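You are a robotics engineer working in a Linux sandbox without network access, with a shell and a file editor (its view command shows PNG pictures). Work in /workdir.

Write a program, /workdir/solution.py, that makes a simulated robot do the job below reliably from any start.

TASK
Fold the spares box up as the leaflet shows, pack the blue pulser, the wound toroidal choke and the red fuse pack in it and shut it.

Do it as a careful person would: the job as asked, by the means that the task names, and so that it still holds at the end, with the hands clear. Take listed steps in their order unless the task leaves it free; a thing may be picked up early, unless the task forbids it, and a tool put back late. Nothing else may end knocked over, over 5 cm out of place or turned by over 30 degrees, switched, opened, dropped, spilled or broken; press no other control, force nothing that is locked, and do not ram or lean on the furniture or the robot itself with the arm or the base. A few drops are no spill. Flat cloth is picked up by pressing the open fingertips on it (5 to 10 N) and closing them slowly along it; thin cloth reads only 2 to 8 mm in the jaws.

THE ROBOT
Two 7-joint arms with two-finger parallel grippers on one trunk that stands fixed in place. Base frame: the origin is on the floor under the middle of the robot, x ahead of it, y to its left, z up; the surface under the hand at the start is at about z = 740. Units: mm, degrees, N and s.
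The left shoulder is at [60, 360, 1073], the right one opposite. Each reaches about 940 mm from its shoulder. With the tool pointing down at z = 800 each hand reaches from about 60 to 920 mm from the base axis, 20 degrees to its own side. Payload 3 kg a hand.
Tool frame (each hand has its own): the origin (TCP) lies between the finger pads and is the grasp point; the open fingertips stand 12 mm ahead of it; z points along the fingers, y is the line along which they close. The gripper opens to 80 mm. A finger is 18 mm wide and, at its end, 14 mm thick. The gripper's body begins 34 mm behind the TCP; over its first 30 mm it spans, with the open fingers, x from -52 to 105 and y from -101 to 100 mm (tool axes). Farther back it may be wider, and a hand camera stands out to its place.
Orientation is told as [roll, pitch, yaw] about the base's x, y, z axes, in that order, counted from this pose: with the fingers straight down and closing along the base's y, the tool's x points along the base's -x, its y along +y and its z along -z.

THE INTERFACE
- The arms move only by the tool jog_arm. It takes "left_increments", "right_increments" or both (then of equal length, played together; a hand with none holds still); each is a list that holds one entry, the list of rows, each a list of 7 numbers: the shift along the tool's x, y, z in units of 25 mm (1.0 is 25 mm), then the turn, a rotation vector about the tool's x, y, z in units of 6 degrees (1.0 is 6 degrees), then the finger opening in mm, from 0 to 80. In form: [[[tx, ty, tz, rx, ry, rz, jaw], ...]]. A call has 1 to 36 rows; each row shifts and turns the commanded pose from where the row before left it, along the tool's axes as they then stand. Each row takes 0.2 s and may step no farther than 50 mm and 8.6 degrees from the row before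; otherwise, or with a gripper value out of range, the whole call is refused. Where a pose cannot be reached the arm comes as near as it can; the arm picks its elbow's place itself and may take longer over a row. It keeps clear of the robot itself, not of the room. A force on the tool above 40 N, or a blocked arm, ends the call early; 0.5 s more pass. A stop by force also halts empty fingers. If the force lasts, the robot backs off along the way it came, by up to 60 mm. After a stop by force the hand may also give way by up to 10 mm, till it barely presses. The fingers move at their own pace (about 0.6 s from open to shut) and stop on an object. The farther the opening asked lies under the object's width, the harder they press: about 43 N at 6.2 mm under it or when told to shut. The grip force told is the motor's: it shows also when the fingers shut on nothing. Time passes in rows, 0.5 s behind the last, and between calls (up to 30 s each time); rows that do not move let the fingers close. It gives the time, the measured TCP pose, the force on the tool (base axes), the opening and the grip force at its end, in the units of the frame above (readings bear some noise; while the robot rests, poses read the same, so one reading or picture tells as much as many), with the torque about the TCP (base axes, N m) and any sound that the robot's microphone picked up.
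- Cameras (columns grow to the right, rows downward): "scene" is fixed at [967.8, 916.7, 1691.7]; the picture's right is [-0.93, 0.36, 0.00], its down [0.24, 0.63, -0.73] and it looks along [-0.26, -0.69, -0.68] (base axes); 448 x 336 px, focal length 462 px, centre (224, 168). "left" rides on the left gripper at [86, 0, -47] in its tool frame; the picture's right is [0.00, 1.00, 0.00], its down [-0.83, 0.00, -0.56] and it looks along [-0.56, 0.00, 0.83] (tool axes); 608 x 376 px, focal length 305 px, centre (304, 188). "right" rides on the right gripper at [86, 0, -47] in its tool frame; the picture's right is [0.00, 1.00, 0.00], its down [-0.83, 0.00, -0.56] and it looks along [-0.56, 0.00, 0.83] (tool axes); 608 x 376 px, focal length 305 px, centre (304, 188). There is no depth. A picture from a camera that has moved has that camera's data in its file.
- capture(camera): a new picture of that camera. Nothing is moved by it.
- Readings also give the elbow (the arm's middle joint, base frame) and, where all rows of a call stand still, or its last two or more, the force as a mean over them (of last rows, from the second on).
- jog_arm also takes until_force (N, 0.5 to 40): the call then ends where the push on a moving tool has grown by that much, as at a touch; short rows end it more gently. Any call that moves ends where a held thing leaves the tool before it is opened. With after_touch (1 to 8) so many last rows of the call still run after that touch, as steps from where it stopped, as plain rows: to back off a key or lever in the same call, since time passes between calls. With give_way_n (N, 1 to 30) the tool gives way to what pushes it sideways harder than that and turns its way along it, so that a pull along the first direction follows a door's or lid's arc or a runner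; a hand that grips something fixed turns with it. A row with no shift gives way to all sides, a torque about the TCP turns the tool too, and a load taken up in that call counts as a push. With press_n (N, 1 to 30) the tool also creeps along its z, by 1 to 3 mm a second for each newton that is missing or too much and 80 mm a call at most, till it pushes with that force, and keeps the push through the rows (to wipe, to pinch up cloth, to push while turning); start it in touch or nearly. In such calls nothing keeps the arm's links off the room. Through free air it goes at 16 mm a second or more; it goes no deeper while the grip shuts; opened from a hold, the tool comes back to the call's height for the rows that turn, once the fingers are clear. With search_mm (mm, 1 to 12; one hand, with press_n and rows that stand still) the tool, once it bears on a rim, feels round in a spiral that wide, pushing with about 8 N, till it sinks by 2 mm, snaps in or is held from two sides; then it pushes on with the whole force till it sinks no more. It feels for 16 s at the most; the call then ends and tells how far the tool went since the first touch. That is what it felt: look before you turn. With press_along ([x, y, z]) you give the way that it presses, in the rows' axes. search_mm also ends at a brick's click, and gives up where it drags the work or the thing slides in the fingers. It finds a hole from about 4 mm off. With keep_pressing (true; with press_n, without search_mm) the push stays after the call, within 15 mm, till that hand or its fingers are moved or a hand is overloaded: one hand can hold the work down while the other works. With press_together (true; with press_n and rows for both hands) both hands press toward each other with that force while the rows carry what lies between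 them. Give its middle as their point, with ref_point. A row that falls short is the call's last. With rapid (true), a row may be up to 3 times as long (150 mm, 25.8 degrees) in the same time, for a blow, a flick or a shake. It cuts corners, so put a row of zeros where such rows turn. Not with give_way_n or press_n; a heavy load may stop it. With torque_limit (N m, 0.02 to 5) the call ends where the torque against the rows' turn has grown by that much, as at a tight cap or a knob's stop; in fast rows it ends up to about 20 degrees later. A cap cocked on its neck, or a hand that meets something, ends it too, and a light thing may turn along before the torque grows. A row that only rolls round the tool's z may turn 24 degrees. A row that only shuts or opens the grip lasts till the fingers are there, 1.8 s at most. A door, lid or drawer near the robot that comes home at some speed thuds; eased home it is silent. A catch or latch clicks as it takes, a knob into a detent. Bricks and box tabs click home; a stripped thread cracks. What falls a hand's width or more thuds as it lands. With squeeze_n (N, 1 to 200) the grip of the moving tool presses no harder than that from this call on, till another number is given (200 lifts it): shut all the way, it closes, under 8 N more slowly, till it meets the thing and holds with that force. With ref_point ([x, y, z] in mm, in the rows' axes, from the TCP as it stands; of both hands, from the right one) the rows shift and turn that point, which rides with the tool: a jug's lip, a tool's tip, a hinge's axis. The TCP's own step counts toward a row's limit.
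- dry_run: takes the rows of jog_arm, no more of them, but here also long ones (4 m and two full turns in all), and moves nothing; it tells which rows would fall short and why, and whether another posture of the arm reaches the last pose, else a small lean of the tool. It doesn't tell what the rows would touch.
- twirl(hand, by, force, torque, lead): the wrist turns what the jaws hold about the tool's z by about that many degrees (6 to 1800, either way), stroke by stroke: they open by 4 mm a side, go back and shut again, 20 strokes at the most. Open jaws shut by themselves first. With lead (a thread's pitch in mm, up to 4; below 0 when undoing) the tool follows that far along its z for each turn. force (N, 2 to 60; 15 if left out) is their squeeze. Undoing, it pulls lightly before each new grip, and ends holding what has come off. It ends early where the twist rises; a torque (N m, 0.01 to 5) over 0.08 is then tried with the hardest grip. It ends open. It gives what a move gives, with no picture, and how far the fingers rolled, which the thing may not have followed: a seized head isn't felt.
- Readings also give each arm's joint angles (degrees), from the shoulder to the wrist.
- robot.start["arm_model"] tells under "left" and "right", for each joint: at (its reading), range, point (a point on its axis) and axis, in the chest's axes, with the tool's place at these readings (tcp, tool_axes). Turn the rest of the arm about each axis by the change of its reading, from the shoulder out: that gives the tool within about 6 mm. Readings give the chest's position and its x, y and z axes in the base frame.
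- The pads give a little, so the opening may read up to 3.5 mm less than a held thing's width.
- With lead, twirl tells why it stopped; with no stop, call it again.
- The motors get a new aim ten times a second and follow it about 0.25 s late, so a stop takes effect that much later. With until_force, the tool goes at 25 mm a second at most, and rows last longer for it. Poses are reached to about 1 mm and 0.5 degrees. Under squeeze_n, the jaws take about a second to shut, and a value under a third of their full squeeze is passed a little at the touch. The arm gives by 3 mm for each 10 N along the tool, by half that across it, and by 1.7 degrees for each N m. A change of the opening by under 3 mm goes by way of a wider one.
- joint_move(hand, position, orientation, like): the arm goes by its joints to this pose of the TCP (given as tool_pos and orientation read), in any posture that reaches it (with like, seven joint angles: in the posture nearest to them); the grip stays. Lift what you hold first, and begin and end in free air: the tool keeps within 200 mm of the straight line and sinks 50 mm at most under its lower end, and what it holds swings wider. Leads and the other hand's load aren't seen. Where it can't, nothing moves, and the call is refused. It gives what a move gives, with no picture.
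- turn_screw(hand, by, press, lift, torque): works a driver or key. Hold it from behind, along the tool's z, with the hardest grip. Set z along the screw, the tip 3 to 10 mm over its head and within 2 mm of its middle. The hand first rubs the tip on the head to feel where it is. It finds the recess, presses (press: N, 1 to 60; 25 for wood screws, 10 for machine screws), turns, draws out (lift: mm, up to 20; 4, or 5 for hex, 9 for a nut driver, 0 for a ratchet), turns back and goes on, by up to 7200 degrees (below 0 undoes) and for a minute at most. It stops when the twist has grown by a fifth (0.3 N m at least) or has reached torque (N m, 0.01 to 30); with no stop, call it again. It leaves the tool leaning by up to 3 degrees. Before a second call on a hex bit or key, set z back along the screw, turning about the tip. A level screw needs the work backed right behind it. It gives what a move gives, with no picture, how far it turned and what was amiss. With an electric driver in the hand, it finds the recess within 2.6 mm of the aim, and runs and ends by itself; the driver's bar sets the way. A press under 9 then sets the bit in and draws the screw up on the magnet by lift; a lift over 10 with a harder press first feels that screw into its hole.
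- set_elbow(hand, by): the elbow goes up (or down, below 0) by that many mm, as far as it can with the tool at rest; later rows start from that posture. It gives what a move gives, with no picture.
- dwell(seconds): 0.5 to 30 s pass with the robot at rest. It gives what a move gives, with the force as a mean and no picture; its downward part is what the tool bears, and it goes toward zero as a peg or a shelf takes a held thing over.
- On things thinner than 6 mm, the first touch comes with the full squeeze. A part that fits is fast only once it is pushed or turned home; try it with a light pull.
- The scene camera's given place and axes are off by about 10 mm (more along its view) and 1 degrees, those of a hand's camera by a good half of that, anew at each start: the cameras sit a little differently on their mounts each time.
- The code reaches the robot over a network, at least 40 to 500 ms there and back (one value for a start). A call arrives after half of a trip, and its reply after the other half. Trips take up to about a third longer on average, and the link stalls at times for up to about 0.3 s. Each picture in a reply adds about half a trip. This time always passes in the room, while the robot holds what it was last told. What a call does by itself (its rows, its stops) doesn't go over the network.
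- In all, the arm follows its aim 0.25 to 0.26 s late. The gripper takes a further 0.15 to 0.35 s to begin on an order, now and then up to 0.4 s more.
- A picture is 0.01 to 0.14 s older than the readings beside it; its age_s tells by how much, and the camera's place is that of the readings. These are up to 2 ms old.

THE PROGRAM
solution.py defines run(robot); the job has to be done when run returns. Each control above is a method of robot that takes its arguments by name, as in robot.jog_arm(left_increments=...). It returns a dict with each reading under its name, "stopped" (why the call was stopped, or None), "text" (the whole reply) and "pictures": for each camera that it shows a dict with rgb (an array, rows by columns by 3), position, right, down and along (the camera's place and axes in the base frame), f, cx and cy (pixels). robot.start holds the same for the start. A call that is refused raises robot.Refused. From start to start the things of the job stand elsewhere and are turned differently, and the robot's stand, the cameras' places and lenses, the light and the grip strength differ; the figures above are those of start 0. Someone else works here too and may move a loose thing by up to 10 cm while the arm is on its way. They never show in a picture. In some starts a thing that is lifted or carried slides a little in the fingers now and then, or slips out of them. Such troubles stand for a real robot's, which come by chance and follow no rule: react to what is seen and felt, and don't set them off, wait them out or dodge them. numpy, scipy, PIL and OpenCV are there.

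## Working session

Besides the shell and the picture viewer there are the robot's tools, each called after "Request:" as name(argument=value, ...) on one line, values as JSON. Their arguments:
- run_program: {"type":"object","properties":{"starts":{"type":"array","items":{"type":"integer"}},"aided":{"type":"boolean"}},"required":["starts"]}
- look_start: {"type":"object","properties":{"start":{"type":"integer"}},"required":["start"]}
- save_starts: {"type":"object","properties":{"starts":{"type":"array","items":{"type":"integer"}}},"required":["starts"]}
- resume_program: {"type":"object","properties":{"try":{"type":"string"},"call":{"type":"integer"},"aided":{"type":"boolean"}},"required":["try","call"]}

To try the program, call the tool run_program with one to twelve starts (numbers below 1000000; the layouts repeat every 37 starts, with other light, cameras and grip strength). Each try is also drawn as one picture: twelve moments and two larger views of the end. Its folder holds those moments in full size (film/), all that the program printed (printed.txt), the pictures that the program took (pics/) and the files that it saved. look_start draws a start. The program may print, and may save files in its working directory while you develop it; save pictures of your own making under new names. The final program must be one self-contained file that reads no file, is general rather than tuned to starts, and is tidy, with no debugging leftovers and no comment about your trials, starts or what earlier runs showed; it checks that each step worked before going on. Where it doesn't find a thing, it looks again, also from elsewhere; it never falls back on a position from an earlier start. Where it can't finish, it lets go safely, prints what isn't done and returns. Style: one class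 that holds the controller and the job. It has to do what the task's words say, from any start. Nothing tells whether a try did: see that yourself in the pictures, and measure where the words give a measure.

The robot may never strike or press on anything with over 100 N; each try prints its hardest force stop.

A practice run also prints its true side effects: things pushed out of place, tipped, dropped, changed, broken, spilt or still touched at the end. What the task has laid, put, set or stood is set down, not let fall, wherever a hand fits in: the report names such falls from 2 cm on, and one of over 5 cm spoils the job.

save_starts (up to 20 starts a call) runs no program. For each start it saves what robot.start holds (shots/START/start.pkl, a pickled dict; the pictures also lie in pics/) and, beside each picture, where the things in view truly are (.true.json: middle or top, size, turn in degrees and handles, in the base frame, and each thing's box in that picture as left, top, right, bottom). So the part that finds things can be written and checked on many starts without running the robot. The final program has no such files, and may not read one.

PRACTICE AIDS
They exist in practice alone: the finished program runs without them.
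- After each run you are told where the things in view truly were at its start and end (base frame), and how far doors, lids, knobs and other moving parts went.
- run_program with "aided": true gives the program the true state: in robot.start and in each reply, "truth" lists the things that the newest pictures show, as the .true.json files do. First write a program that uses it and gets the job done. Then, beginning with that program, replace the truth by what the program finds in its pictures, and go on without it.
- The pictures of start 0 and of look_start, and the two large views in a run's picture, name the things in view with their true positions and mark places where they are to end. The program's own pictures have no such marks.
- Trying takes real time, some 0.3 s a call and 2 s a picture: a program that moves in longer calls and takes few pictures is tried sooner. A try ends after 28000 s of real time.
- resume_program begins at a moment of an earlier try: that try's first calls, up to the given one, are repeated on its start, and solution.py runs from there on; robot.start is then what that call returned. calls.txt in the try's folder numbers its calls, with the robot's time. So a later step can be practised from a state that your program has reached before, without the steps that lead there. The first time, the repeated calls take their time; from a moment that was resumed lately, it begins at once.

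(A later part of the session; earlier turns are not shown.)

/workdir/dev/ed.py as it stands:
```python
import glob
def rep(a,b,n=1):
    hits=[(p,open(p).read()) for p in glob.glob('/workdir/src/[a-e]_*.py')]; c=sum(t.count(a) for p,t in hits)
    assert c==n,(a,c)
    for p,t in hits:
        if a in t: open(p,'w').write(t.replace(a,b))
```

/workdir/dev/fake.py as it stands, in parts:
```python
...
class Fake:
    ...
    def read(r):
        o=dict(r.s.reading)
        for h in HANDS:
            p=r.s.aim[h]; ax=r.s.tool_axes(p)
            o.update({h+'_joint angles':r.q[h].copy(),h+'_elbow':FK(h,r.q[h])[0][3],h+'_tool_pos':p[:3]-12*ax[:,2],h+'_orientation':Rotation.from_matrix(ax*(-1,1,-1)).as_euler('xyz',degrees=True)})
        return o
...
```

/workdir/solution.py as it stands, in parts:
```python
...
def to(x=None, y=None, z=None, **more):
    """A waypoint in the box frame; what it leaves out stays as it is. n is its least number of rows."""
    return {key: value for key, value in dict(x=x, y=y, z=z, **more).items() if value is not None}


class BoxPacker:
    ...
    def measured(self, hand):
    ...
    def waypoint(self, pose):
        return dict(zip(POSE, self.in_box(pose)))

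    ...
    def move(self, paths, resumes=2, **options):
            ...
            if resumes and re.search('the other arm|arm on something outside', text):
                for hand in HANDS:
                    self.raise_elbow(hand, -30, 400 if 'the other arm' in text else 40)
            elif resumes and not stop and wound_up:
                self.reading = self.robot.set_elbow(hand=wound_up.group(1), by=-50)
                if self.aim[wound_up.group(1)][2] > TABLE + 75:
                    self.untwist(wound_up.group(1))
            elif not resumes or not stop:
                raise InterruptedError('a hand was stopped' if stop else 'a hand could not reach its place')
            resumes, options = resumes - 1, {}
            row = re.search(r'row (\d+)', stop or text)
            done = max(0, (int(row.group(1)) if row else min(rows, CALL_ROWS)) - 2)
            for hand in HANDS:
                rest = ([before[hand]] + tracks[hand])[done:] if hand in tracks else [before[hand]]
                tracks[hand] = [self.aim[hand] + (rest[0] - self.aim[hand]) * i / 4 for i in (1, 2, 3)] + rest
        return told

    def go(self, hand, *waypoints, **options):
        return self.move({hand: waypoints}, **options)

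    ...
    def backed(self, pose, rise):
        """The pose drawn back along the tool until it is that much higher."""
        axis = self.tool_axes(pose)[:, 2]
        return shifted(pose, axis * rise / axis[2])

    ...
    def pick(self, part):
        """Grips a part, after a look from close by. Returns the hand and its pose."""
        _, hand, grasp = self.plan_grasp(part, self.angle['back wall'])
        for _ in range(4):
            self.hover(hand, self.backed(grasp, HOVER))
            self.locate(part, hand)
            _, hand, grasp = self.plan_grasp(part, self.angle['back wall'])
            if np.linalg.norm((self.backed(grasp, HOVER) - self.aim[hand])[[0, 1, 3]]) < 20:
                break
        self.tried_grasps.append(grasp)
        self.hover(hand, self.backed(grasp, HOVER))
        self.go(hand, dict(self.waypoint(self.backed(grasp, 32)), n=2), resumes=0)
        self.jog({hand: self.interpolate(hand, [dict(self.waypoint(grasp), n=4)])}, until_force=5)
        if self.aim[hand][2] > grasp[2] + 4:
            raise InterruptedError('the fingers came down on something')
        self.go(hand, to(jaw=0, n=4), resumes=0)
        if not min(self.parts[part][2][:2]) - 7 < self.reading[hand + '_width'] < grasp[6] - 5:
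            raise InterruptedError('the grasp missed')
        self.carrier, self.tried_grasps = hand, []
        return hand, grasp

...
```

```bash
cd /workdir && cp /tmp/final_146.py solution.py; cat dev/mk | head -60; grep -h " pick " runs/145_*/log.txt runs/136_*/log.txt | grep -E "w(3[0-9]|4[0-9]) " | cut -c1-90
```

```text
#!/bin/bash
# mk 'python statements' [class] [run call]
cd /workdir; cat src/[a-d]_*.py dev/aid.py > solution.py
python3 - "$@" >> solution.py <<'P'
import sys,glob,pickle
a=sys.argv[1:]; cls=a[1] if len(a)>1 else 'Aided'
print(f"def run(robot):\n    s = {cls}(robot)")
if len(a)>2:
    f=sorted(glob.glob(f'/workdir/runs/{a[2]}*/records.pkl'),key=len)[0]
    R=[pickle.loads(r) for r in pickle.load(open(f,'rb'))]; r=[r for r in R if r['n']<=int(a[3])][-1]
    print(f"    r = pickle.loads({pickle.dumps(r)!r}); s.__dict__.update(r['state']); s.robot.T = {{**r['T'], **s.robot.T}}; s.robot.n = {a[3]}; s.angle.setdefault('floor', 0.)")
print("    try:\n        "+a[0]+"\n    except Exception: print(traceback.format_exc()[-600:])")
P
#226 pick t544 B[265.2  -0.5   4.6] F[0 1 0] w40 | 
#190 pick t504 B[189.8 198.    3.3] F[0 0 0] w46 | 
#206 pick t533 B[184.5  75.9   2.9] F[0 1 0] w41 | 
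#237 pick t544 B[162.5 418.9   4.3] F[ 0 -1  0] w41 | 
#210 pick t540 B[406.5 252.    4.7] F[-1  0  1] w46 | 
#224 pick t561 B[410.4 251.4   3.3] F[0 0 1] w46 | 
#250 pick t599 B[215.   55.5   4. ] F[0 0 0] w41 | 
#231 pick t560 B[165.1 215.2   3.1] F[ 0 -1  1] w41 | 
#210 pick t556 B[342.3 286.8   3.1] F[0 0 0] w46 | 
#236 pick t596 B[192.9  89.5   2.8] F[0 0 0] w41 | 
#234 pick t634 B[255.5 -53.6   5.1] F[-1  0  0] w41 | 
#255 pick t669 B[238.7  69.4   1.6] F[1 2 0] w30 | 
#196 pick t509 A[212.9 171.5   5.4] F[0 0 0] w46 | 
#235 pick t610 B[122.9  11.2   4.4] F[0 0 1] w46 | 
#252 pick t642 B[168.2  90.8   5.7] F[ 0 -1 -1] w41 | 
#203 pick t488 B[159.6 -10.1   3.3] F[-1  0  0] w46 | 
#237 pick t533 A[179.8 260.4   4.4] F[ 0  0 -1] w41 | 
#234 pick t542 B[212.5 116.9   3.3] F[0 0 0] w41 | 
#200 pick t522 B[197.  187.7   2.8] F[0 0 0] w41 | 
#230 pick t542 B[211.2 120.4   2.5] F[0 0 0] w41 | 
#195 pick t503 A[181.1 423.6   7. ] F[0 0 0] w46 | box=[2 0]0t1
#226 pick t556 B[172.6 100.6   5. ] F[0 0 0] w41 | 
#259 pick t606 B[ 106.6 -140.7    2. ] F[1 0 0] w30 | 
#286 pick t620 B[102.8 -78.7   5.8] F[1 0 1] w41 | box=[-2  1]-1t0
#178 pick t425 A[169.3 273.9   4.1] F[-1  0  1] w46 | 
#218 pick t514 B[130.1 -33.3   5.9] F[ 0 -1 -1] w46 | 
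#249 pick t556 B[261.8 -48.    4.2] F[0 0 0] w41 | 
#231 pick t536 B[221.7  47.2   5.3] F[1 0 0] w41 | 
#213 pick t509 B[259.1 277.6   2.7] F[0 0 0] w46 | 
#235 pick t539 B[170.5  97.8   3.2] F[0 0 0] w41 | 
#249 pick t653 B[210.9 167.6   4.2] F[0 1 1] w41 | 
#266 pick t684 B[ 196.1 -131.3    3.1] F[0 0 1] w30 | 
#245 pick t646 B[168.2 422.2   5.9] F[1 0 0] w41 | 
#250 pick t569 B[182.5  23.4   3.7] F[1 0 0] w41 | 
#227 pick t567 B[169.3 198.9   2.9] F[-1  1 -2] w41 | 
#236 pick t589 B[244.6 -54.6   3.5] F[ 0  0 -1] w41 | 
#204 pick t505 B[204.6 183.2   4.2] F[-1  1  0] w41 | 
#189 pick t438 A[249.3 271.1   8.2] F[0 1 2] w46 | 
#233 pick t538 B[122.1  75.6   2.1] F[0 0 0] w46 | 
#254 pick t565 B[211.9 113.1   2.6] F[-1  0 -1] w41 | 
#271 pick t590 B[168.7  -5.3   2.8] F[0 0 0] w30 | 
```

```bash
cd /workdir && grep -h "//" runs/145_*/log.txt runs/136_*/log.txt | grep -v click | sed 's/.*\/\///' | sed -E 's/[0-9.]+/N/g' | cut -c1-150 | sort | uniq -c | sort -rn | head; for r in 447 455; do echo; ls runs/146_start$r/pics | grep png | tail -n +40 | tr '\n' ' '; done
```

```text
     17  stopped in row N (left hand): th
     12  stopped in row N (right hand): t
      5  stopped in row N (right hand): the held thing left the tool; the commanded pose is now the measured one
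      5  pack True [-N -N  N]  leastN
      3  choke True [ -N  -N -N ]  leastN
      2  stopped in row N (right hand): the force on the tool changed by as much as was asked; the commanded pose now lies on the row's line, as far along as 
      2  left hand out of reach, approached as far as the arm can: row N (row N: the arm would meet the other arm; short by N mm and N degrees)
      2  choke True [  N  -N -N ]  leastN
      1  stopped in row N (left hand): the held thing left the tool; the commanded pose is now the measured one
      1  stopped in row N (left hand): the arm was blocked (hand on something outside); the commanded pose is now the measured one

261_right.png 263_left.png 264_right.png 273_left.png 274_right.png 275_scene.png 286_right.png 296_right.png 298_left.png 299_right.png 300_scene.png 304_right.png 313_right.png 315_left.png 316_right.png 317_scene.png 324_right.png 338_right.png 340_left.png 341_right.png 342_scene.png 358_left.png 359_right.png 360_scene.png 
246_left.png 247_right.png 248_scene.png 261_left.png 271_left.png 272_right.png 273_scene.png 275_left.png 284_left.png 285_right.png 286_scene.png 288_left.png 299_left.png 302_left.png 303_right.png 304_scene.png 305_scene.png 308_left.png 309_right.png 320_right.png 325_right.png 334_right.png 336_left.png 337_right.png 338_scene.png 341_right.png 352_right.png 354_left.png 355_right.png 356_scene.png 373_left.png 374_right.png 375_scene.png 
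```

View /workdir/runs/146_start455/film.png

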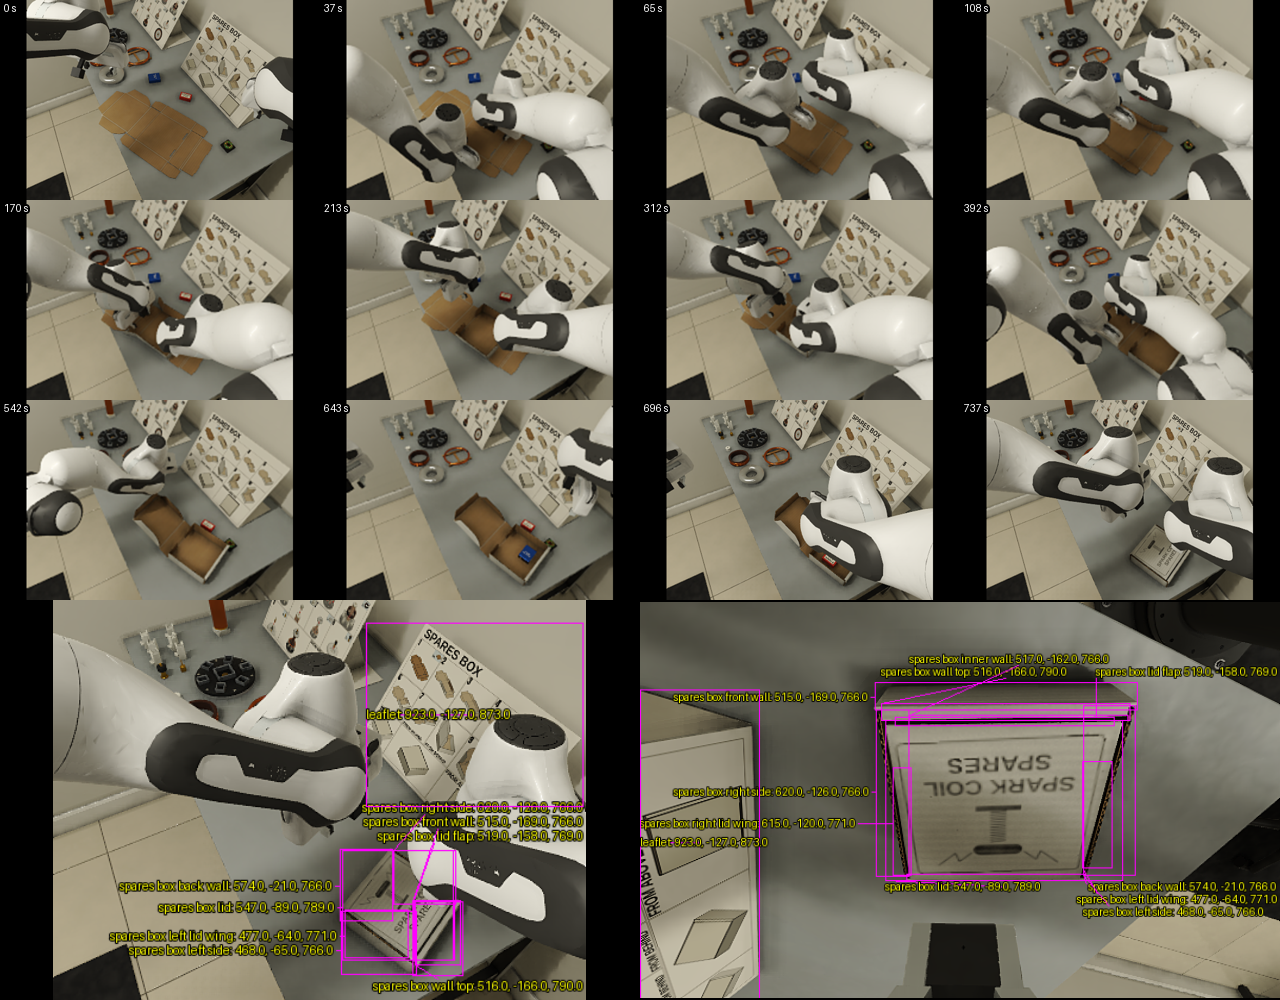

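```bash
cd /workdir && dev/V 146_start455 0.75 3 248 261 271 275 284 288 299 304 309; awk '$2>515 && $2<615' runs/146_start455/calls.txt | tr '\n' ';'
```

```text
209 520.7 s jog_arm;210 521.6 s joint_move;211 523.0 s jog_arm;212 524.4 s joint_move;213 525.7 s jog_arm;214 527.6 s joint_move;215 528.9 s jog_arm;216 530.2 s jog_arm;217 531.5 s jog_arm;218 534.8 s jog_arm;219 538.0 s jog_arm;220 539.0 s jog_arm;221 539.3 s capture;222 540.8 s jog_arm;223 542.0 s jog_arm;224 544.1 s jog_arm;225 546.0 s jog_arm;226 549.6 s jog_arm;227 551.7 s jog_arm;228 553.6 s jog_arm;229 554.9 s jog_arm;230 555.1 s capture;231 555.4 s capture;232 555.7 s capture;233 560.4 s jog_arm;234 560.6 s capture;235 562.2 s jog_arm;236 563.3 s jog_arm;237 565.2 s jog_arm;238 567.1 s jog_arm;239 570.0 s jog_arm;240 572.1 s jog_arm;241 573.5 s jog_arm;242 574.8 s jog_arm;243 575.0 s capture;244 575.3 s capture;245 575.6 s capture;246 580.4 s jog_arm;247 580.6 s capture;248 582.1 s jog_arm;249 583.3 s jog_arm;250 585.3 s jog_arm;251 587.2 s jog_arm;252 590.7 s jog_arm;253 593.8 s jog_arm;254 597.0 s jog_arm;255 599.5 s jog_arm;256 601.6 s jog_arm;257 604.5 s jog_arm;258 604.7 s capture;259 606.4 s jog_arm;260 606.6 s capture;261 606.9 s capture;262 607.2 s capture;263 608.1 s capture;
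```

View /workdir/pics/a.png

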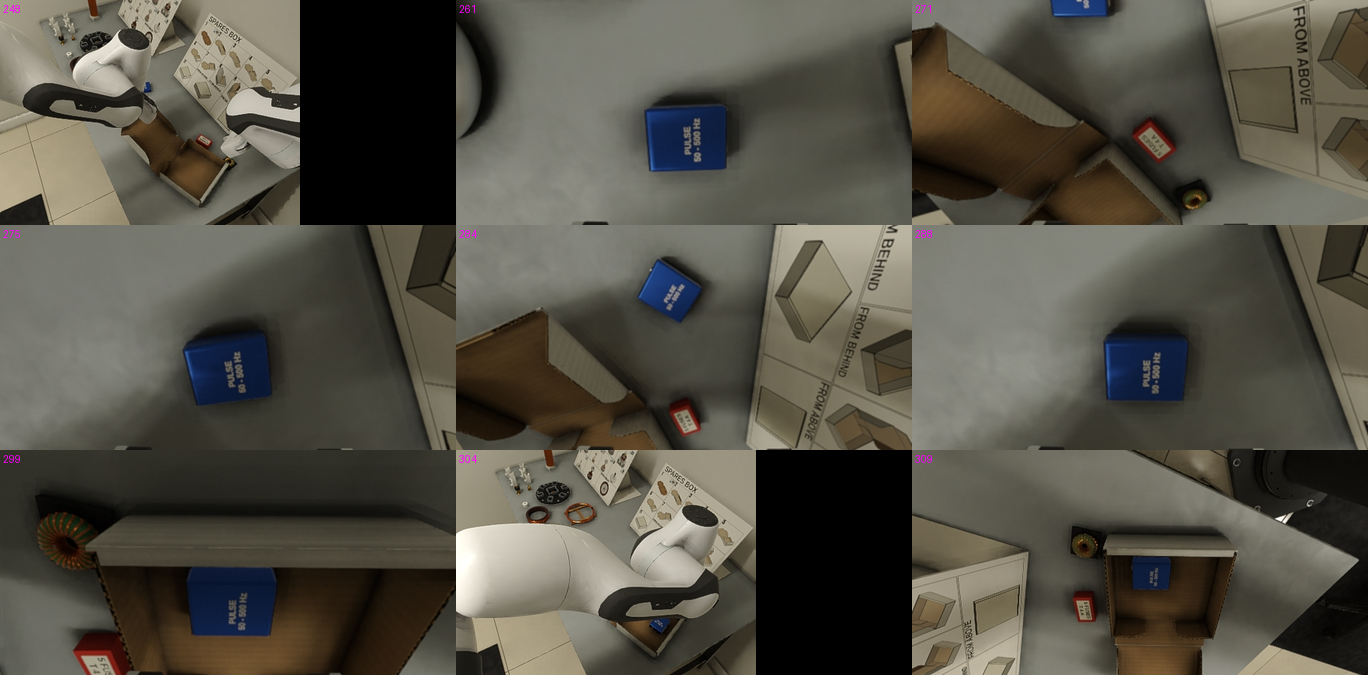

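```bash
cd /workdir && python3 - <<'E'
exec(open('/workdir/dev/ed.py').read())
rep("""raise InterruptedError('a hand was stopped' if stop else 'a hand could not reach its place')""",
    """raise InterruptedError(stop.split(';')[0] or 'a hand could not reach its place')""")
rep("""        self.go(hand, dict(self.waypoint(self.backed(grasp, 32)), n=2), resumes=0)
""","""        self.go(hand, dict(self.waypoint(self.backed(grasp, 32)), n=2), to(), resumes=0)
        self.aim[hand][:3] = self.measured(hand)[:3]
""")
rep("""min(self.parts[part][2][:2]) - 7 <""","""min(self.parts[part][2][:2]) - 10 <""")
E
dev/final; awk 'length>120' solution.py | wc -l; diff solution.py /tmp/final_146.py; cp solution.py /tmp/final_149.py; rm -rf /tmp/src_149; cp -r src /tmp/src_149
```

```text
0
386c386
<                 raise InterruptedError(stop.split(';')[0] or 'a hand could not reach its place')
---
>                 raise InterruptedError('a hand was stopped' if stop else 'a hand could not reach its place')
1236,1237c1236
<         self.go(hand, dict(self.waypoint(self.backed(grasp, 32)), n=2), to(), resumes=0)
<         self.aim[hand][:3] = self.measured(hand)[:3]
---
>         self.go(hand, dict(self.waypoint(self.backed(grasp, 32)), n=2), resumes=0)
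1242c1241
<         if not min(self.parts[part][2][:2]) - 10 < self.reading[hand + '_width'] < grasp[6] - 5:
---
>         if not min(self.parts[part][2][:2]) - 7 < self.reading[hand + '_width'] < grasp[6] - 5:
```

Request:
run_program(starts=[456,457,458,459,460,461,462,463,464,465,466,467])

```text
start 456: the program ran to its end; ended at 599 s after 283 calls; force stops 0; side effects: none; picture: runs/149_start456/film.png
truly, at the start (base frame, mm): spares box middle [555.0, 99.0, 741.0], turned -55.0 degrees; blue pulser middle [818.0, 70.0, 750.0], turned 123.0 degrees; spares box inside top [556.0, 100.0, 743.0], turned -55.0 degrees; wound toroidal choke middle [602.0, -198.0, 750.0], turned -139.0 degrees; red fuse pack middle [644.0, -85.0, 750.0], turned 158.0 degrees; spares box left side middle [494.0, 185.0, 741.0], turned to -0.0 degrees (shut 90.0, open 0.0); spares box left back ear middle [579.0, 244.0, 741.0], turned to 0.0 degrees (shut 90.0, open 0.0); spares box back wall middle [640.0, 157.0, 741.0], turned to -0.0 degrees (shut 90.0, open 0.0); spares box left front ear middle [408.0, 125.0, 741.0], turned to -0.0 degrees (shut 90.0, open 0.0); spares box left lid wing middle [668.0, 293.0, 741.0], turned to 0.0 degrees (shut 90.0, open 0.0); spares box front wall middle [470.0, 40.0, 741.0], turned to -0.0 degrees (shut 90.0, open 0.0); spares box lid middle [720.0, 213.0, 741.0], turned to 0.0 degrees (shut 90.0, open 0.0); spares box right side middle [615.0, 12.0, 741.0], turned to 0.0 degrees (shut 90.0, open 0.0); spares box right back ear middle [699.0, 70.0, 741.0], turned to 0.0 degrees (shut 90.0, open 0.0); spares box wall top middle [447.0, 24.0, 741.0], turned to -0.0 degrees (shut 90.0, open 0.0); spares box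 inner wall middle [425.0, 9.0, 741.0], turned to 0.0 degrees (shut 90.0, open 0.0)
truly, at the end (base frame, mm): spares box wall top middle [432.0, -1.0, 790.0], turned to 85.3 degrees (shut 90.0, open 0.0); spares box lid middle [499.0, 49.0, 791.0], turned to 91.7 degrees (shut 90.0, open 0.0); spares box lid flap middle [438.0, 4.0, 772.0], turned to 87.8 degrees (shut 90.0, open 0.0); spares box inner wall middle [435.0, 2.0, 766.0], turned to 93.8 degrees (shut 90.0, open 0.0); spares box front wall middle [429.0, -3.0, 766.0], turned to 89.4 degrees (shut 90.0, open 0.0); spares box right lid wing middle [540.0, -13.0, 773.0], turned to 98.1 degrees (shut 90.0, open 0.0); spares box back wall middle [558.0, 92.0, 766.0], turned to 87.3 degrees (shut 90.0, open 0.0); spares box right side middle [541.0, -21.0, 766.0], turned to 90.0 degrees (shut 90.0, open 0.0); spares box left lid wing middle [452.0, 106.0, 773.0], turned to 98.4 degrees (shut 90.0, open 0.0); spares box left side middle [445.0, 110.0, 766.0], turned to 89.2 degrees (shut 90.0, open 0.0); small toroid middle [832.0, 401.0, 757.0], turned -135.0 degrees; leaflet middle [851.0, -177.0, 873.0], turned -129.0 degrees
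truly, parts that move: spares box left side turns from 90 (shut) to 0 (open) degrees: -0 at the start, -0 to 151.2 on the way, 89.2 at the end; spares box left back ear turns from 90 (shut) to 0 (open) degrees: 0 at the start, -45.4 to 95.8 on the way, 89.4 at the end; spares box back wall turns from 90 (shut) to 0 (open) degrees: -0 at the start, -1.5 to 90.5 on the way, 87.3 at the end; spares box left front ear turns from 90 (shut) to 0 (open) degrees: -0 at the start, -45.5 to 90.6 on the way, 89.6 at the end; spares box left lid wing turns from 90 (shut) to 0 (open) degrees: 0 at the start, 0 to 172 on the way, 98.4 at the end; spares box front wall turns from 90 (shut) to 0 (open) degrees: -0 at the start, -0.1 to 90.7 on the way, 89.4 at the end; spares box lid turns from 90 (shut) to 0 (open) degrees: 0 at the start, -0.8 to 91.7 on the way, 91.7 at the end; spares box right side turns from 90 (shut) to 0 (open) degrees: 0 at the start, 0 to 154.2 on the way, 90 at the end

start 457: the program ran to its end; ended at 621 s after 283 calls; force stops 2, the hardest at 40 N; side effects: none; picture: runs/149_start457/film.png
truly, at the start (base frame, mm): spares box middle [489.0, 21.0, 741.0], turned -77.0 degrees; blue pulser middle [872.0, -201.0, 750.0], turned -12.0 degrees; spares box inside top [491.0, 21.0, 743.0], turned -77.0 degrees; wound toroidal choke middle [572.0, -197.0, 750.0], turned -163.0 degrees; red fuse pack middle [324.0, -141.0, 750.0], turned 79.0 degrees; leaflet middle [586.0, -344.0, 873.0], turned -180.0 degrees; spares box left back ear middle [566.0, 146.0, 741.0], turned to 0.0 degrees (shut 90.0, open 0.0); spares box left lid wing middle [668.0, 159.0, 741.0], turned to 0.0 degrees (shut 90.0, open 0.0); spares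 box left side middle [466.0, 124.0, 741.0], turned to 0.0 degrees (shut 90.0, open 0.0); spares box back wall middle [590.0, 44.0, 741.0], turned to -0.0 degrees (shut 90.0, open 0.0); spares box lid middle [685.0, 65.0, 741.0], turned to -0.0 degrees (shut 90.0, open 0.0); spares box lid flap middle [777.0, 85.0, 741.0], turned to 0.0 degrees (shut 90.0, open 0.0); spares box left front ear middle [364.0, 101.0, 741.0], turned to -0.0 degrees (shut 90.0, open 0.0); spares box right back ear middle [612.0, -60.0, 741.0], turned to 0.0 degrees (shut 90.0, open 0.0); spares box right lid wing middle [709.0, -28.0, 741.0], turned to 0.0 degrees (shut 90.0, open 0.0); spares box front wall middle [388.0, -1.0, 741.0], turned to -0.0 degrees (shut 90.0, open 0.0)
truly, at the end (base frame, mm): spares box wall top middle [384.0, -12.0, 790.0], turned to 82.9 degrees (shut 90.0, open 0.0); spares box lid middle [464.0, 8.0, 788.0], turned to 92.3 degrees (shut 90.0, open 0.0); spares box lid flap middle [392.0, -10.0, 767.0], turned to 87.7 degrees (shut 90.0, open 0.0); spares box inner wall middle [388.0, -11.0, 767.0], turned to 96.2 degrees (shut 90.0, open 0.0); spares box front wall middle [381.0, -13.0, 766.0], turned to 89.4 degrees (shut 90.0, open 0.0); spares box back wall middle [535.0, 27.0, 766.0], turned to 88.9 degrees (shut 90.0, open 0.0); spares box right lid wing middle [480.0, -64.0, 770.0], turned to 98.5 degrees (shut 90.0, open 0.0); spares box right side middle [478.0, -72.0, 766.0], turned to 89.9 degrees (shut 90.0, open 0.0); spares box left lid wing middle [442.0, 79.0, 770.0], turned to 98.7 degrees (shut 90.0, open 0.0); spares box left side middle [437.0, 86.0, 766.0], turned to 89.3 degrees (shut 90.0, open 0.0); leaflet middle [586.0, -344.0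, 873.0], turned -180.0 degrees
truly, parts that move: spares box left back ear turns from 90 (shut) to 0 (open) degrees: 0 at the start, -51.7 to 94.2 on the way, 89.5 at the end; spares box left lid wing turns from 90 (shut) to 0 (open) degrees: 0 at the start, -0.1 to 172 on the way, 98.7 at the end; spares box left side turns from 90 (shut) to 0 (open) degrees: 0 at the start, 0 to 152.9 on the way, 89.3 at the end; spares box back wall turns from 90 (shut) to 0 (open) degrees: -0 at the start, -0.7 to 90.5 on the way, 88.9 at the end; spares box lid turns from 90 (shut) to 0 (open) degrees: -0 at the start, -0.2 to 92.3 on the way, 92.3 at the end; spares box lid flap turns from 90 (shut) to 0 (open) degrees: 0 at the start, 0 to 122.8 on the way, 87.7 at the end; spares box left front ear turns from 90 (shut) to 0 (open) degrees: -0 at the start, -51.7 to 91.9 on the way, 89.6 at the end; spares box right back ear turns from 90 (shut) to 0 (open) degrees: 0 at the start, -64.3 to 96.3 on the way, 89.5 at the end

start 458: the program ran to its end; ended at 630 s after 268 calls; force stops 0; side effects: none; picture: runs/149_start458/film.png
truly, at the start (base frame, mm): spares box middle [489.0, -16.0, 741.0], turned -71.0 degrees; blue pulser middle [856.0, -173.0, 750.0], turned 107.0 degrees; spares box inside top [491.0, -16.0, 743.0], turned -71.0 degrees; wound toroidal choke middle [654.0, -154.0, 750.0], turned -127.0 degrees; red fuse pack middle [476.0, -209.0, 750.0], turned 5.0 degrees; spares box left side middle [455.0, 83.0, 741.0], turned to 0.0 degrees (shut 90.0, open 0.0); spares box left back ear middle [552.0, 117.0, 741.0], turned to 0.0 degrees (shut 90.0, open 0.0); spares box back wall middle [587.0, 17.0, 741.0], turned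 to -0.0 degrees (shut 90.0, open 0.0); spares box left front ear middle [356.0, 49.0, 741.0], turned to -0.0 degrees (shut 90.0, open 0.0); leaflet middle [644.0, -399.0, 873.0], turned 172.0 degrees; spares box right front ear middle [424.0, -150.0, 741.0], turned to -0.0 degrees (shut 90.0, open 0.0); spares box front wall middle [392.0, -50.0, 741.0], turned to -0.0 degrees (shut 90.0, open 0.0); spares box wall top middle [366.0, -59.0, 741.0], turned to -0.0 degrees (shut 90.0, open 0.0); spares box left lid wing middle [652.0, 140.0, 741.0], turned to 0.0 degrees (shut 90.0, open 0.0); spares box right side middle [524.0, -116.0, 741.0], turned to 0.0 degrees (shut 90.0, open 0.0); spares box inner wall middle [340.0, -68.0, 741.0], turned to -0.0 degrees (shut 90.0, open 0.0)
truly, at the end (base frame, mm): spares box wall top middle [424.0, -54.0, 790.0], turned to 83.7 degrees (shut 90.0, open 0.0); spares box lid middle [500.0, -24.0, 787.0], turned to 92.7 degrees (shut 90.0, open 0.0); spares box inner wall middle [428.0, -53.0, 767.0], turned to 95.4 degrees (shut 90.0, open 0.0); spares box front wall middle [421.0, -55.0, 766.0], turned to 89.4 degrees (shut 90.0, open 0.0); spares box lid flap middle [431.0, -51.0, 765.0], turned to 87.4 degrees (shut 90.0, open 0.0); spares box back wall middle [568.0, 4.0, 766.0], turned to 89.3 degrees (shut 90.0, open 0.0); spares box right lid wing middle [526.0, -93.0, 769.0], turned to 98.7 degrees (shut 90.0, open 0.0); spares box right side middle [525.0, -101.0, 766.0], turned to 90.0 degrees (shut 90.0, open 0.0); spares box left lid wing middle [470.0, 44.0, 769.0], turned to 98.5 degrees (shut 90.0, open 0.0); spares box left side middle [464.0, 50.0, 766.0], turned to 89.4 degrees (shut 90.0, open 0.0);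 leaflet middle [644.0, -399.0, 873.0], turned 172.0 degrees
truly, parts that move: spares box left side turns from 90 (shut) to 0 (open) degrees: 0 at the start, 0 to 154.1 on the way, 89.4 at the end; spares box left back ear turns from 90 (shut) to 0 (open) degrees: 0 at the start, -56.1 to 93.6 on the way, 89.5 at the end; spares box back wall turns from 90 (shut) to 0 (open) degrees: -0 at the start, -0.6 to 90.5 on the way, 89.3 at the end; spares box left front ear turns from 90 (shut) to 0 (open) degrees: -0 at the start, -56.1 to 90.8 on the way, 89.6 at the end; spares box right front ear turns from 90 (shut) to 0 (open) degrees: -0 at the start, -57.7 to 90.2 on the way, 89.6 at the end; spares box front wall turns from 90 (shut) to 0 (open) degrees: -0 at the start, -0.2 to 90.6 on the way, 89.4 at the end; spares box wall top turns from 90 (shut) to 0 (open) degrees: -0 at the start, -0 to 89.4 on the way, 83.7 at the end; spares box left lid wing turns from 90 (shut) to 0 (open) degrees: 0 at the start, 0 to 172 on the way, 98.5 at the end

start 459: the program ran to its end; ended at 549 s after 253 calls; force stops 0; side effects: none; picture: runs/149_start459/film.png
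truly, at the start (base frame, mm): spares box middle [566.0, -26.0, 741.0], turned -110.0 degrees; blue pulser middle [828.0, -262.0, 750.0], turned -55.0 degrees; spares box inside top [567.0, -27.0, 743.0], turned -110.0 degrees; wound toroidal choke middle [616.0, -242.0, 750.0], turned -129.0 degrees; red fuse pack middle [471.0, -243.0, 750.0], turned -19.0 degrees; spares box front wall middle [469.0, 9.0, 741.0], turned to -0.0 degrees (shut 90.0, open 0.0); spares box wall top middle [443.0, 19.0, 741.0], turned to -0.0 degrees (shut 90.0, open 0.0); spares box left front ear middle [503.0, 109.0, 741.0], turned to -0.0 degrees (shut 90.0, open 0.0); spares box inner wall middle [418.0, 28.0, 741.0], turned to 0.0 degrees (shut 90.0, open 0.0); spares box left side middle [602.0, 73.0, 741.0], turned to -0.0 degrees (shut 90.0, open 0.0); spares box right front ear middle [431.0, -89.0, 741.0], turned to -0.0 degrees (shut 90.0, open 0.0); spares box right side middle [529.0, -125.0, 741.0], turned to 0.0 degrees (shut 90.0, open 0.0); leaflet middle [663.0, -438.0, 873.0], turned 177.0 degrees; spares box back wall middle [663.0, -61.0, 741.0], turned to -0.0 degrees (shut 90.0, open 0.0); spares box left back ear middle [698.0, 38.0, 741.0], turned to 0.0 degrees (shut 90.0, open 0.0); spares box right back ear middle [626.0, -160.0, 741.0], turned to 0.0 degrees (shut 90.0, open 0.0)
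truly, at the end (base frame, mm): spares box wall top middle [427.0, 34.0, 790.0], turned to 84.0 degrees (shut 90.0, open 0.0); spares box lid middle [504.0, 5.0, 788.0], turned to 92.8 degrees (shut 90.0, open 0.0); spares box lid flap middle [434.0, 31.0, 767.0], turned to 87.1 degrees (shut 90.0, open 0.0); spares box inner wall middle [431.0, 33.0, 767.0], turned to 95.1 degrees (shut 90.0, open 0.0); spares box front wall middle [424.0, 35.0, 766.0], turned to 89.4 degrees (shut 90.0, open 0.0); spares box back wall middle [572.0, -22.0, 766.0], turned to 88.4 degrees (shut 90.0, open 0.0); spares box left lid wing middle [528.0, 75.0, 770.0], turned to 98.5 degrees (shut 90.0, open 0.0); spares box left side middle [528.0, 83.0, 766.0], turned to 89.4 degrees (shut 90.0, open 0.0); spares box right lid wing middle [474.0, -64.0, 770.0], turned to 98.4 degrees (shut 90.0, open 0.0); spares box right side middle [468.0, -69.0, 766.0], turned to 89.4 degrees (shut 90.0, open 0.0); leaflet middle [663.0, -438.0, 873.0], turned 177.0 degrees; small toroid middle [972.0, -5.0, 757.0], turned 180.0 degrees
truly, parts that move: spares box front wall turns from 90 (shut) to 0 (open) degrees: -0 at the start, -0.3 to 90.7 on the way, 89.4 at the end; spares box wall top turns from 90 (shut) to 0 (open) degrees: -0 at the start, -0 to 87.5 on the way, 84 at the end; spares box left front ear turns from 90 (shut) to 0 (open) degrees: -0 at the start, -48.9 to 90.9 on the way, 89.6 at the end; spares box inner wall turns from 90 (shut) to 0 (open) degrees: 0 at the start, 0 to 137.8 on the way, 95.1 at the end; spares box left side turns from 90 (shut) to 0 (open) degrees: -0 at the start, -0 to 152.2 on the way, 89.4 at the end; spares box right front ear turns from 90 (shut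) to 0 (open) degrees: -0 at the start, -49.5 to 90.9 on the way, 89.6 at the end; spares box right side turns from 90 (shut) to 0 (open) degrees: 0 at the start, 0 to 152.3 on the way, 89.4 at the end; spares box back wall turns from 90 (shut) to 0 (open) degrees: -0 at the start, -0.8 to 90.5 on the way, 88.4 at the end

start 460: the program ran to its end; ended at 601 s after 278 calls; force stops 0; side effects: none; picture: runs/149_start460/film.png
truly, at the start (base frame, mm): spares box middle [505.0, -58.0, 741.0], turned -69.0 degrees; blue pulser middle [887.0, -331.0, 750.0], turned -75.0 degrees; spares box inside top [506.0, -57.0, 743.0], turned -69.0 degrees; wound toroidal choke middle [700.0, -174.0, 750.0], turned -164.0 degrees; red fuse pack middle [562.0, -263.0, 750.0], turned 164.0 degrees; leaflet middle [511.0, -423.0, 873.0], turned -176.0 degrees; spares box left front ear middle [368.0, 2.0, 741.0], turned to -0.0 degrees (shut 90.0, open 0.0); spares box left side middle [466.0, 41.0, 741.0], turned to 0.0 degrees (shut 90.0, open 0.0); spares box front wall middle [408.0, -95.0, 741.0], turned to -0.0 degrees (shut 90.0, open 0.0); spares box wall top middle [383.0, -105.0, 741.0], turned to -0.0 degrees (shut 90.0, open 0.0); spares box left back ear middle [562.0, 78.0, 741.0], turned to 0.0 degrees (shut 90.0, open 0.0); spares box inner wall middle [358.0, -115.0, 741.0], turned to 0.0 degrees (shut 90.0, open 0.0); spares box right front ear middle [445.0, -194.0, 741.0], turned to -0.0 degrees (shut 90.0, open 0.0); spares box back wall middle [601.0, -20.0, 741.0], turned to -0.0 degrees (shut 90.0, open 0.0); spares box right side middle [543.0, -156.0, 741.0], turned to -0.0 degrees (shut 90.0, open 0.0); spares box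 left lid wing middle [660.0, 105.0, 741.0], turned to 0.0 degrees (shut 90.0, open 0.0)
truly, at the end (base frame, mm): spares box wall top middle [415.0, -105.0, 790.0], turned to 84.9 degrees (shut 90.0, open 0.0); spares box lid middle [492.0, -72.0, 789.0], turned to 93.0 degrees (shut 90.0, open 0.0); spares box lid flap middle [423.0, -101.0, 769.0], turned to 86.7 degrees (shut 90.0, open 0.0); spares box inner wall middle [419.0, -103.0, 766.0], turned to 94.2 degrees (shut 90.0, open 0.0); spares box front wall middle [412.0, -106.0, 766.0], turned to 89.4 degrees (shut 90.0, open 0.0); spares box back wall middle [559.0, -44.0, 766.0], turned to 87.4 degrees (shut 90.0, open 0.0); spares box right lid wing middle [518.0, -142.0, 771.0], turned to 98.5 degrees (shut 90.0, open 0.0); spares box right side middle [517.0, -150.0, 766.0], turned to 90.4 degrees (shut 90.0, open 0.0); spares box left lid wing middle [460.0, -5.0, 771.0], turned to 98.4 degrees (shut 90.0, open 0.0); spares box left side middle [453.0, 0.0, 766.0], turned to 89.3 degrees (shut 90.0, open 0.0); leaflet middle [511.0, -423.0, 873.0], turned -176.0 degrees; small toroid middle [972.0, -5.0, 757.0], turned 180.0 degrees
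truly, parts that move: spares box left front ear turns from 90 (shut) to 0 (open) degrees: -0 at the start, -45.2 to 91.7 on the way, 89.6 at the end; spares box left side turns from 90 (shut) to 0 (open) degrees: 0 at the start, 0 to 151.1 on the way, 89.3 at the end; spares box front wall turns from 90 (shut) to 0 (open) degrees: -0 at the start, -0.2 to 90.7 on the way, 89.4 at the end; spares box wall top turns from 90 (shut) to 0 (open) degrees: -0 at the start, -0 to 90.7 on the way, 84.9 at the end; spares box left back ear turns from 90 (shut) to 0 (open) degrees: 0 at the start, -45.2 to 96.8 on the way, 89.4 at the end; spares box inner wall turns from 90 (shut) to 0 (open) degrees: 0 at the start, 0 to 129.3 on the way, 94.2 at the end; spares box right front ear turns from 90 (shut) to 0 (open) degrees: -0 at the start, -46.6 to 92.9 on the way, 89.6 at the end; spares box back wall turns from 90 (shut) to 0 (open) degrees: -0 at the start, -0.4 to 90.5 on the way, 87.4 at the end

start 461: the program ran to its end; ended at 746 s after 339 calls; force stops 7, the hardest at 54 N; side effects: none; picture: runs/149_start461/film.png
truly, at the start (base frame, mm): spares box middle [503.0, 60.0, 741.0], turned -24.0 degrees; blue pulser middle [933.0, 292.0, 750.0], turned -18.0 degrees; spares box inside top [503.0, 62.0, 743.0], turned -24.0 degrees; wound toroidal choke middle [752.0, 45.0, 750.0], turned -107.0 degrees; red fuse pack middle [605.0, -214.0, 750.0], turned 125.0 degrees; spares box left lid wing middle [499.0, 286.0, 741.0], turned to 0.0 degrees (shut 90.0, open 0.0); spares box right front ear middle [556.0, -79.0, 741.0], turned to -0.0 degrees (shut 90.0, open 0.0); spares box inner wall middle [438.0, -83.0, 741.0], turned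 to -0.0 degrees (shut 90.0, open 0.0); spares box wall top middle [449.0, -59.0, 741.0], turned to -0.0 degrees (shut 90.0, open 0.0); spares box left back ear middle [449.0, 197.0, 741.0], turned to 0.0 degrees (shut 90.0, open 0.0); spares box front wall middle [460.0, -34.0, 741.0], turned to -0.0 degrees (shut 90.0, open 0.0); spares box lid middle [585.0, 244.0, 741.0], turned to -0.0 degrees (shut 90.0, open 0.0); spares box lid flap middle [623.0, 329.0, 741.0], turned to 0.0 degrees (shut 90.0, open 0.0); spares box back wall middle [545.0, 155.0, 741.0], turned to -0.0 degrees (shut 90.0, open 0.0); spares box right side middle [599.0, 17.0, 741.0], turned to 0.0 degrees (shut 90.0, open 0.0); spares box left side middle [406.0, 104.0, 741.0], turned to 0.0 degrees (shut 90.0, open 0.0)
truly, at the end (base frame, mm): spares box middle [469.0, -86.0, 741.0], turned -24.0 degrees; blue pulser middle [473.0, -120.0, 753.0], turned -115.0 degrees; spares box inside top [470.0, -85.0, 743.0], turned -24.0 degrees; wound toroidal choke middle [514.0, -55.0, 753.0], turned -114.0 degrees; red fuse pack middle [441.0, -58.0, 753.0], turned -24.0 degrees; spares box lid flap middle [493.0, -31.0, 935.0], turned to 39.4 degrees (shut 90.0, open 0.0); spares box lid middle [506.0, -2.0, 851.0], turned to 51.7 degrees (shut 90.0, open 0.0); spares box left lid wing middle [431.0, 11.0, 850.0], turned to 98.2 degrees (shut 90.0, open 0.0); spares box right lid wing middle [567.0, -48.0, 850.0], turned to 98.3 degrees (shut 90.0, open 0.0); spares box wall top middle [439.0, -156.0, 790.0], turned to 82.2 degrees (shut 90.0, open 0.0); spares box inner wall middle [440.0, -152.0, 767.0], turned to 96.9 degrees (shut 90.0, open 0.0); spares box front wall middle [437.0,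 -159.0, 766.0], turned to 89.5 degrees (shut 90.0, open 0.0); spares box right side middle [543.0, -119.0, 766.0], turned to 91.6 degrees (shut 90.0, open 0.0); spares box left back ear middle [451.0, 5.0, 765.0], turned to 88.7 degrees (shut 90.0, open 0.0); spares box back wall middle [507.0, 0.0, 760.0], turned to 51.3 degrees (shut 90.0, open 0.0); spares box left side middle [395.0, -54.0, 766.0], turned to 91.6 degrees (shut 90.0, open 0.0)
truly, parts that move: spares box left lid wing turns from 90 (shut) to 0 (open) degrees: 0 at the start, 0 to 172 on the way, 98.2 at the end; spares box right front ear turns from 90 (shut) to 0 (open) degrees: -0 at the start, -50.4 to 91 on the way, 89.6 at the end; spares box inner wall turns from 90 (shut) to 0 (open) degrees: -0 at the start, -0 to 134.6 on the way, 96.9 at the end; spares box wall top turns from 90 (shut) to 0 (open) degrees: -0 at the start, -0 to 87.2 on the way, 82.2 at the end; spares box left back ear turns from 90 (shut) to 0 (open) degrees: 0 at the start, -48.2 to 98.9 on the way, 88.7 at the end; spares box front wall turns from 90 (shut) to 0 (open) degrees: -0 at the start, -0.2 to 90.7 on the way, 89.5 at the end; spares box lid turns from 90 (shut) to 0 (open) degrees: -0 at the start, -0.4 to 81.5 on the way, 51.7 at the end; spares box lid flap turns from 90 (shut) to 0 (open) degrees: 0 at the start, 0 to 121.2 on the way, 39.4 at the end
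packing the red fuse pack: stopped in row 3 (right hand): the held thing left the tool
shutting the lid: stopped in row 6 (left hand): the force on the tool passed its limit at 44 N (the readings are from after the stop)
shutting the lid: stopped in row 6 (left hand): the force on the tool passed its limit at 52 N (the readings are from after the stop)
Stopped, since shutting the lid did not work. Not done: shutting the box.

start 462: the program ran to its end; ended at 631 s after 254 calls; force stops 1, the hardest at 40 N; side effects: none; picture: runs/149_start462/film.png
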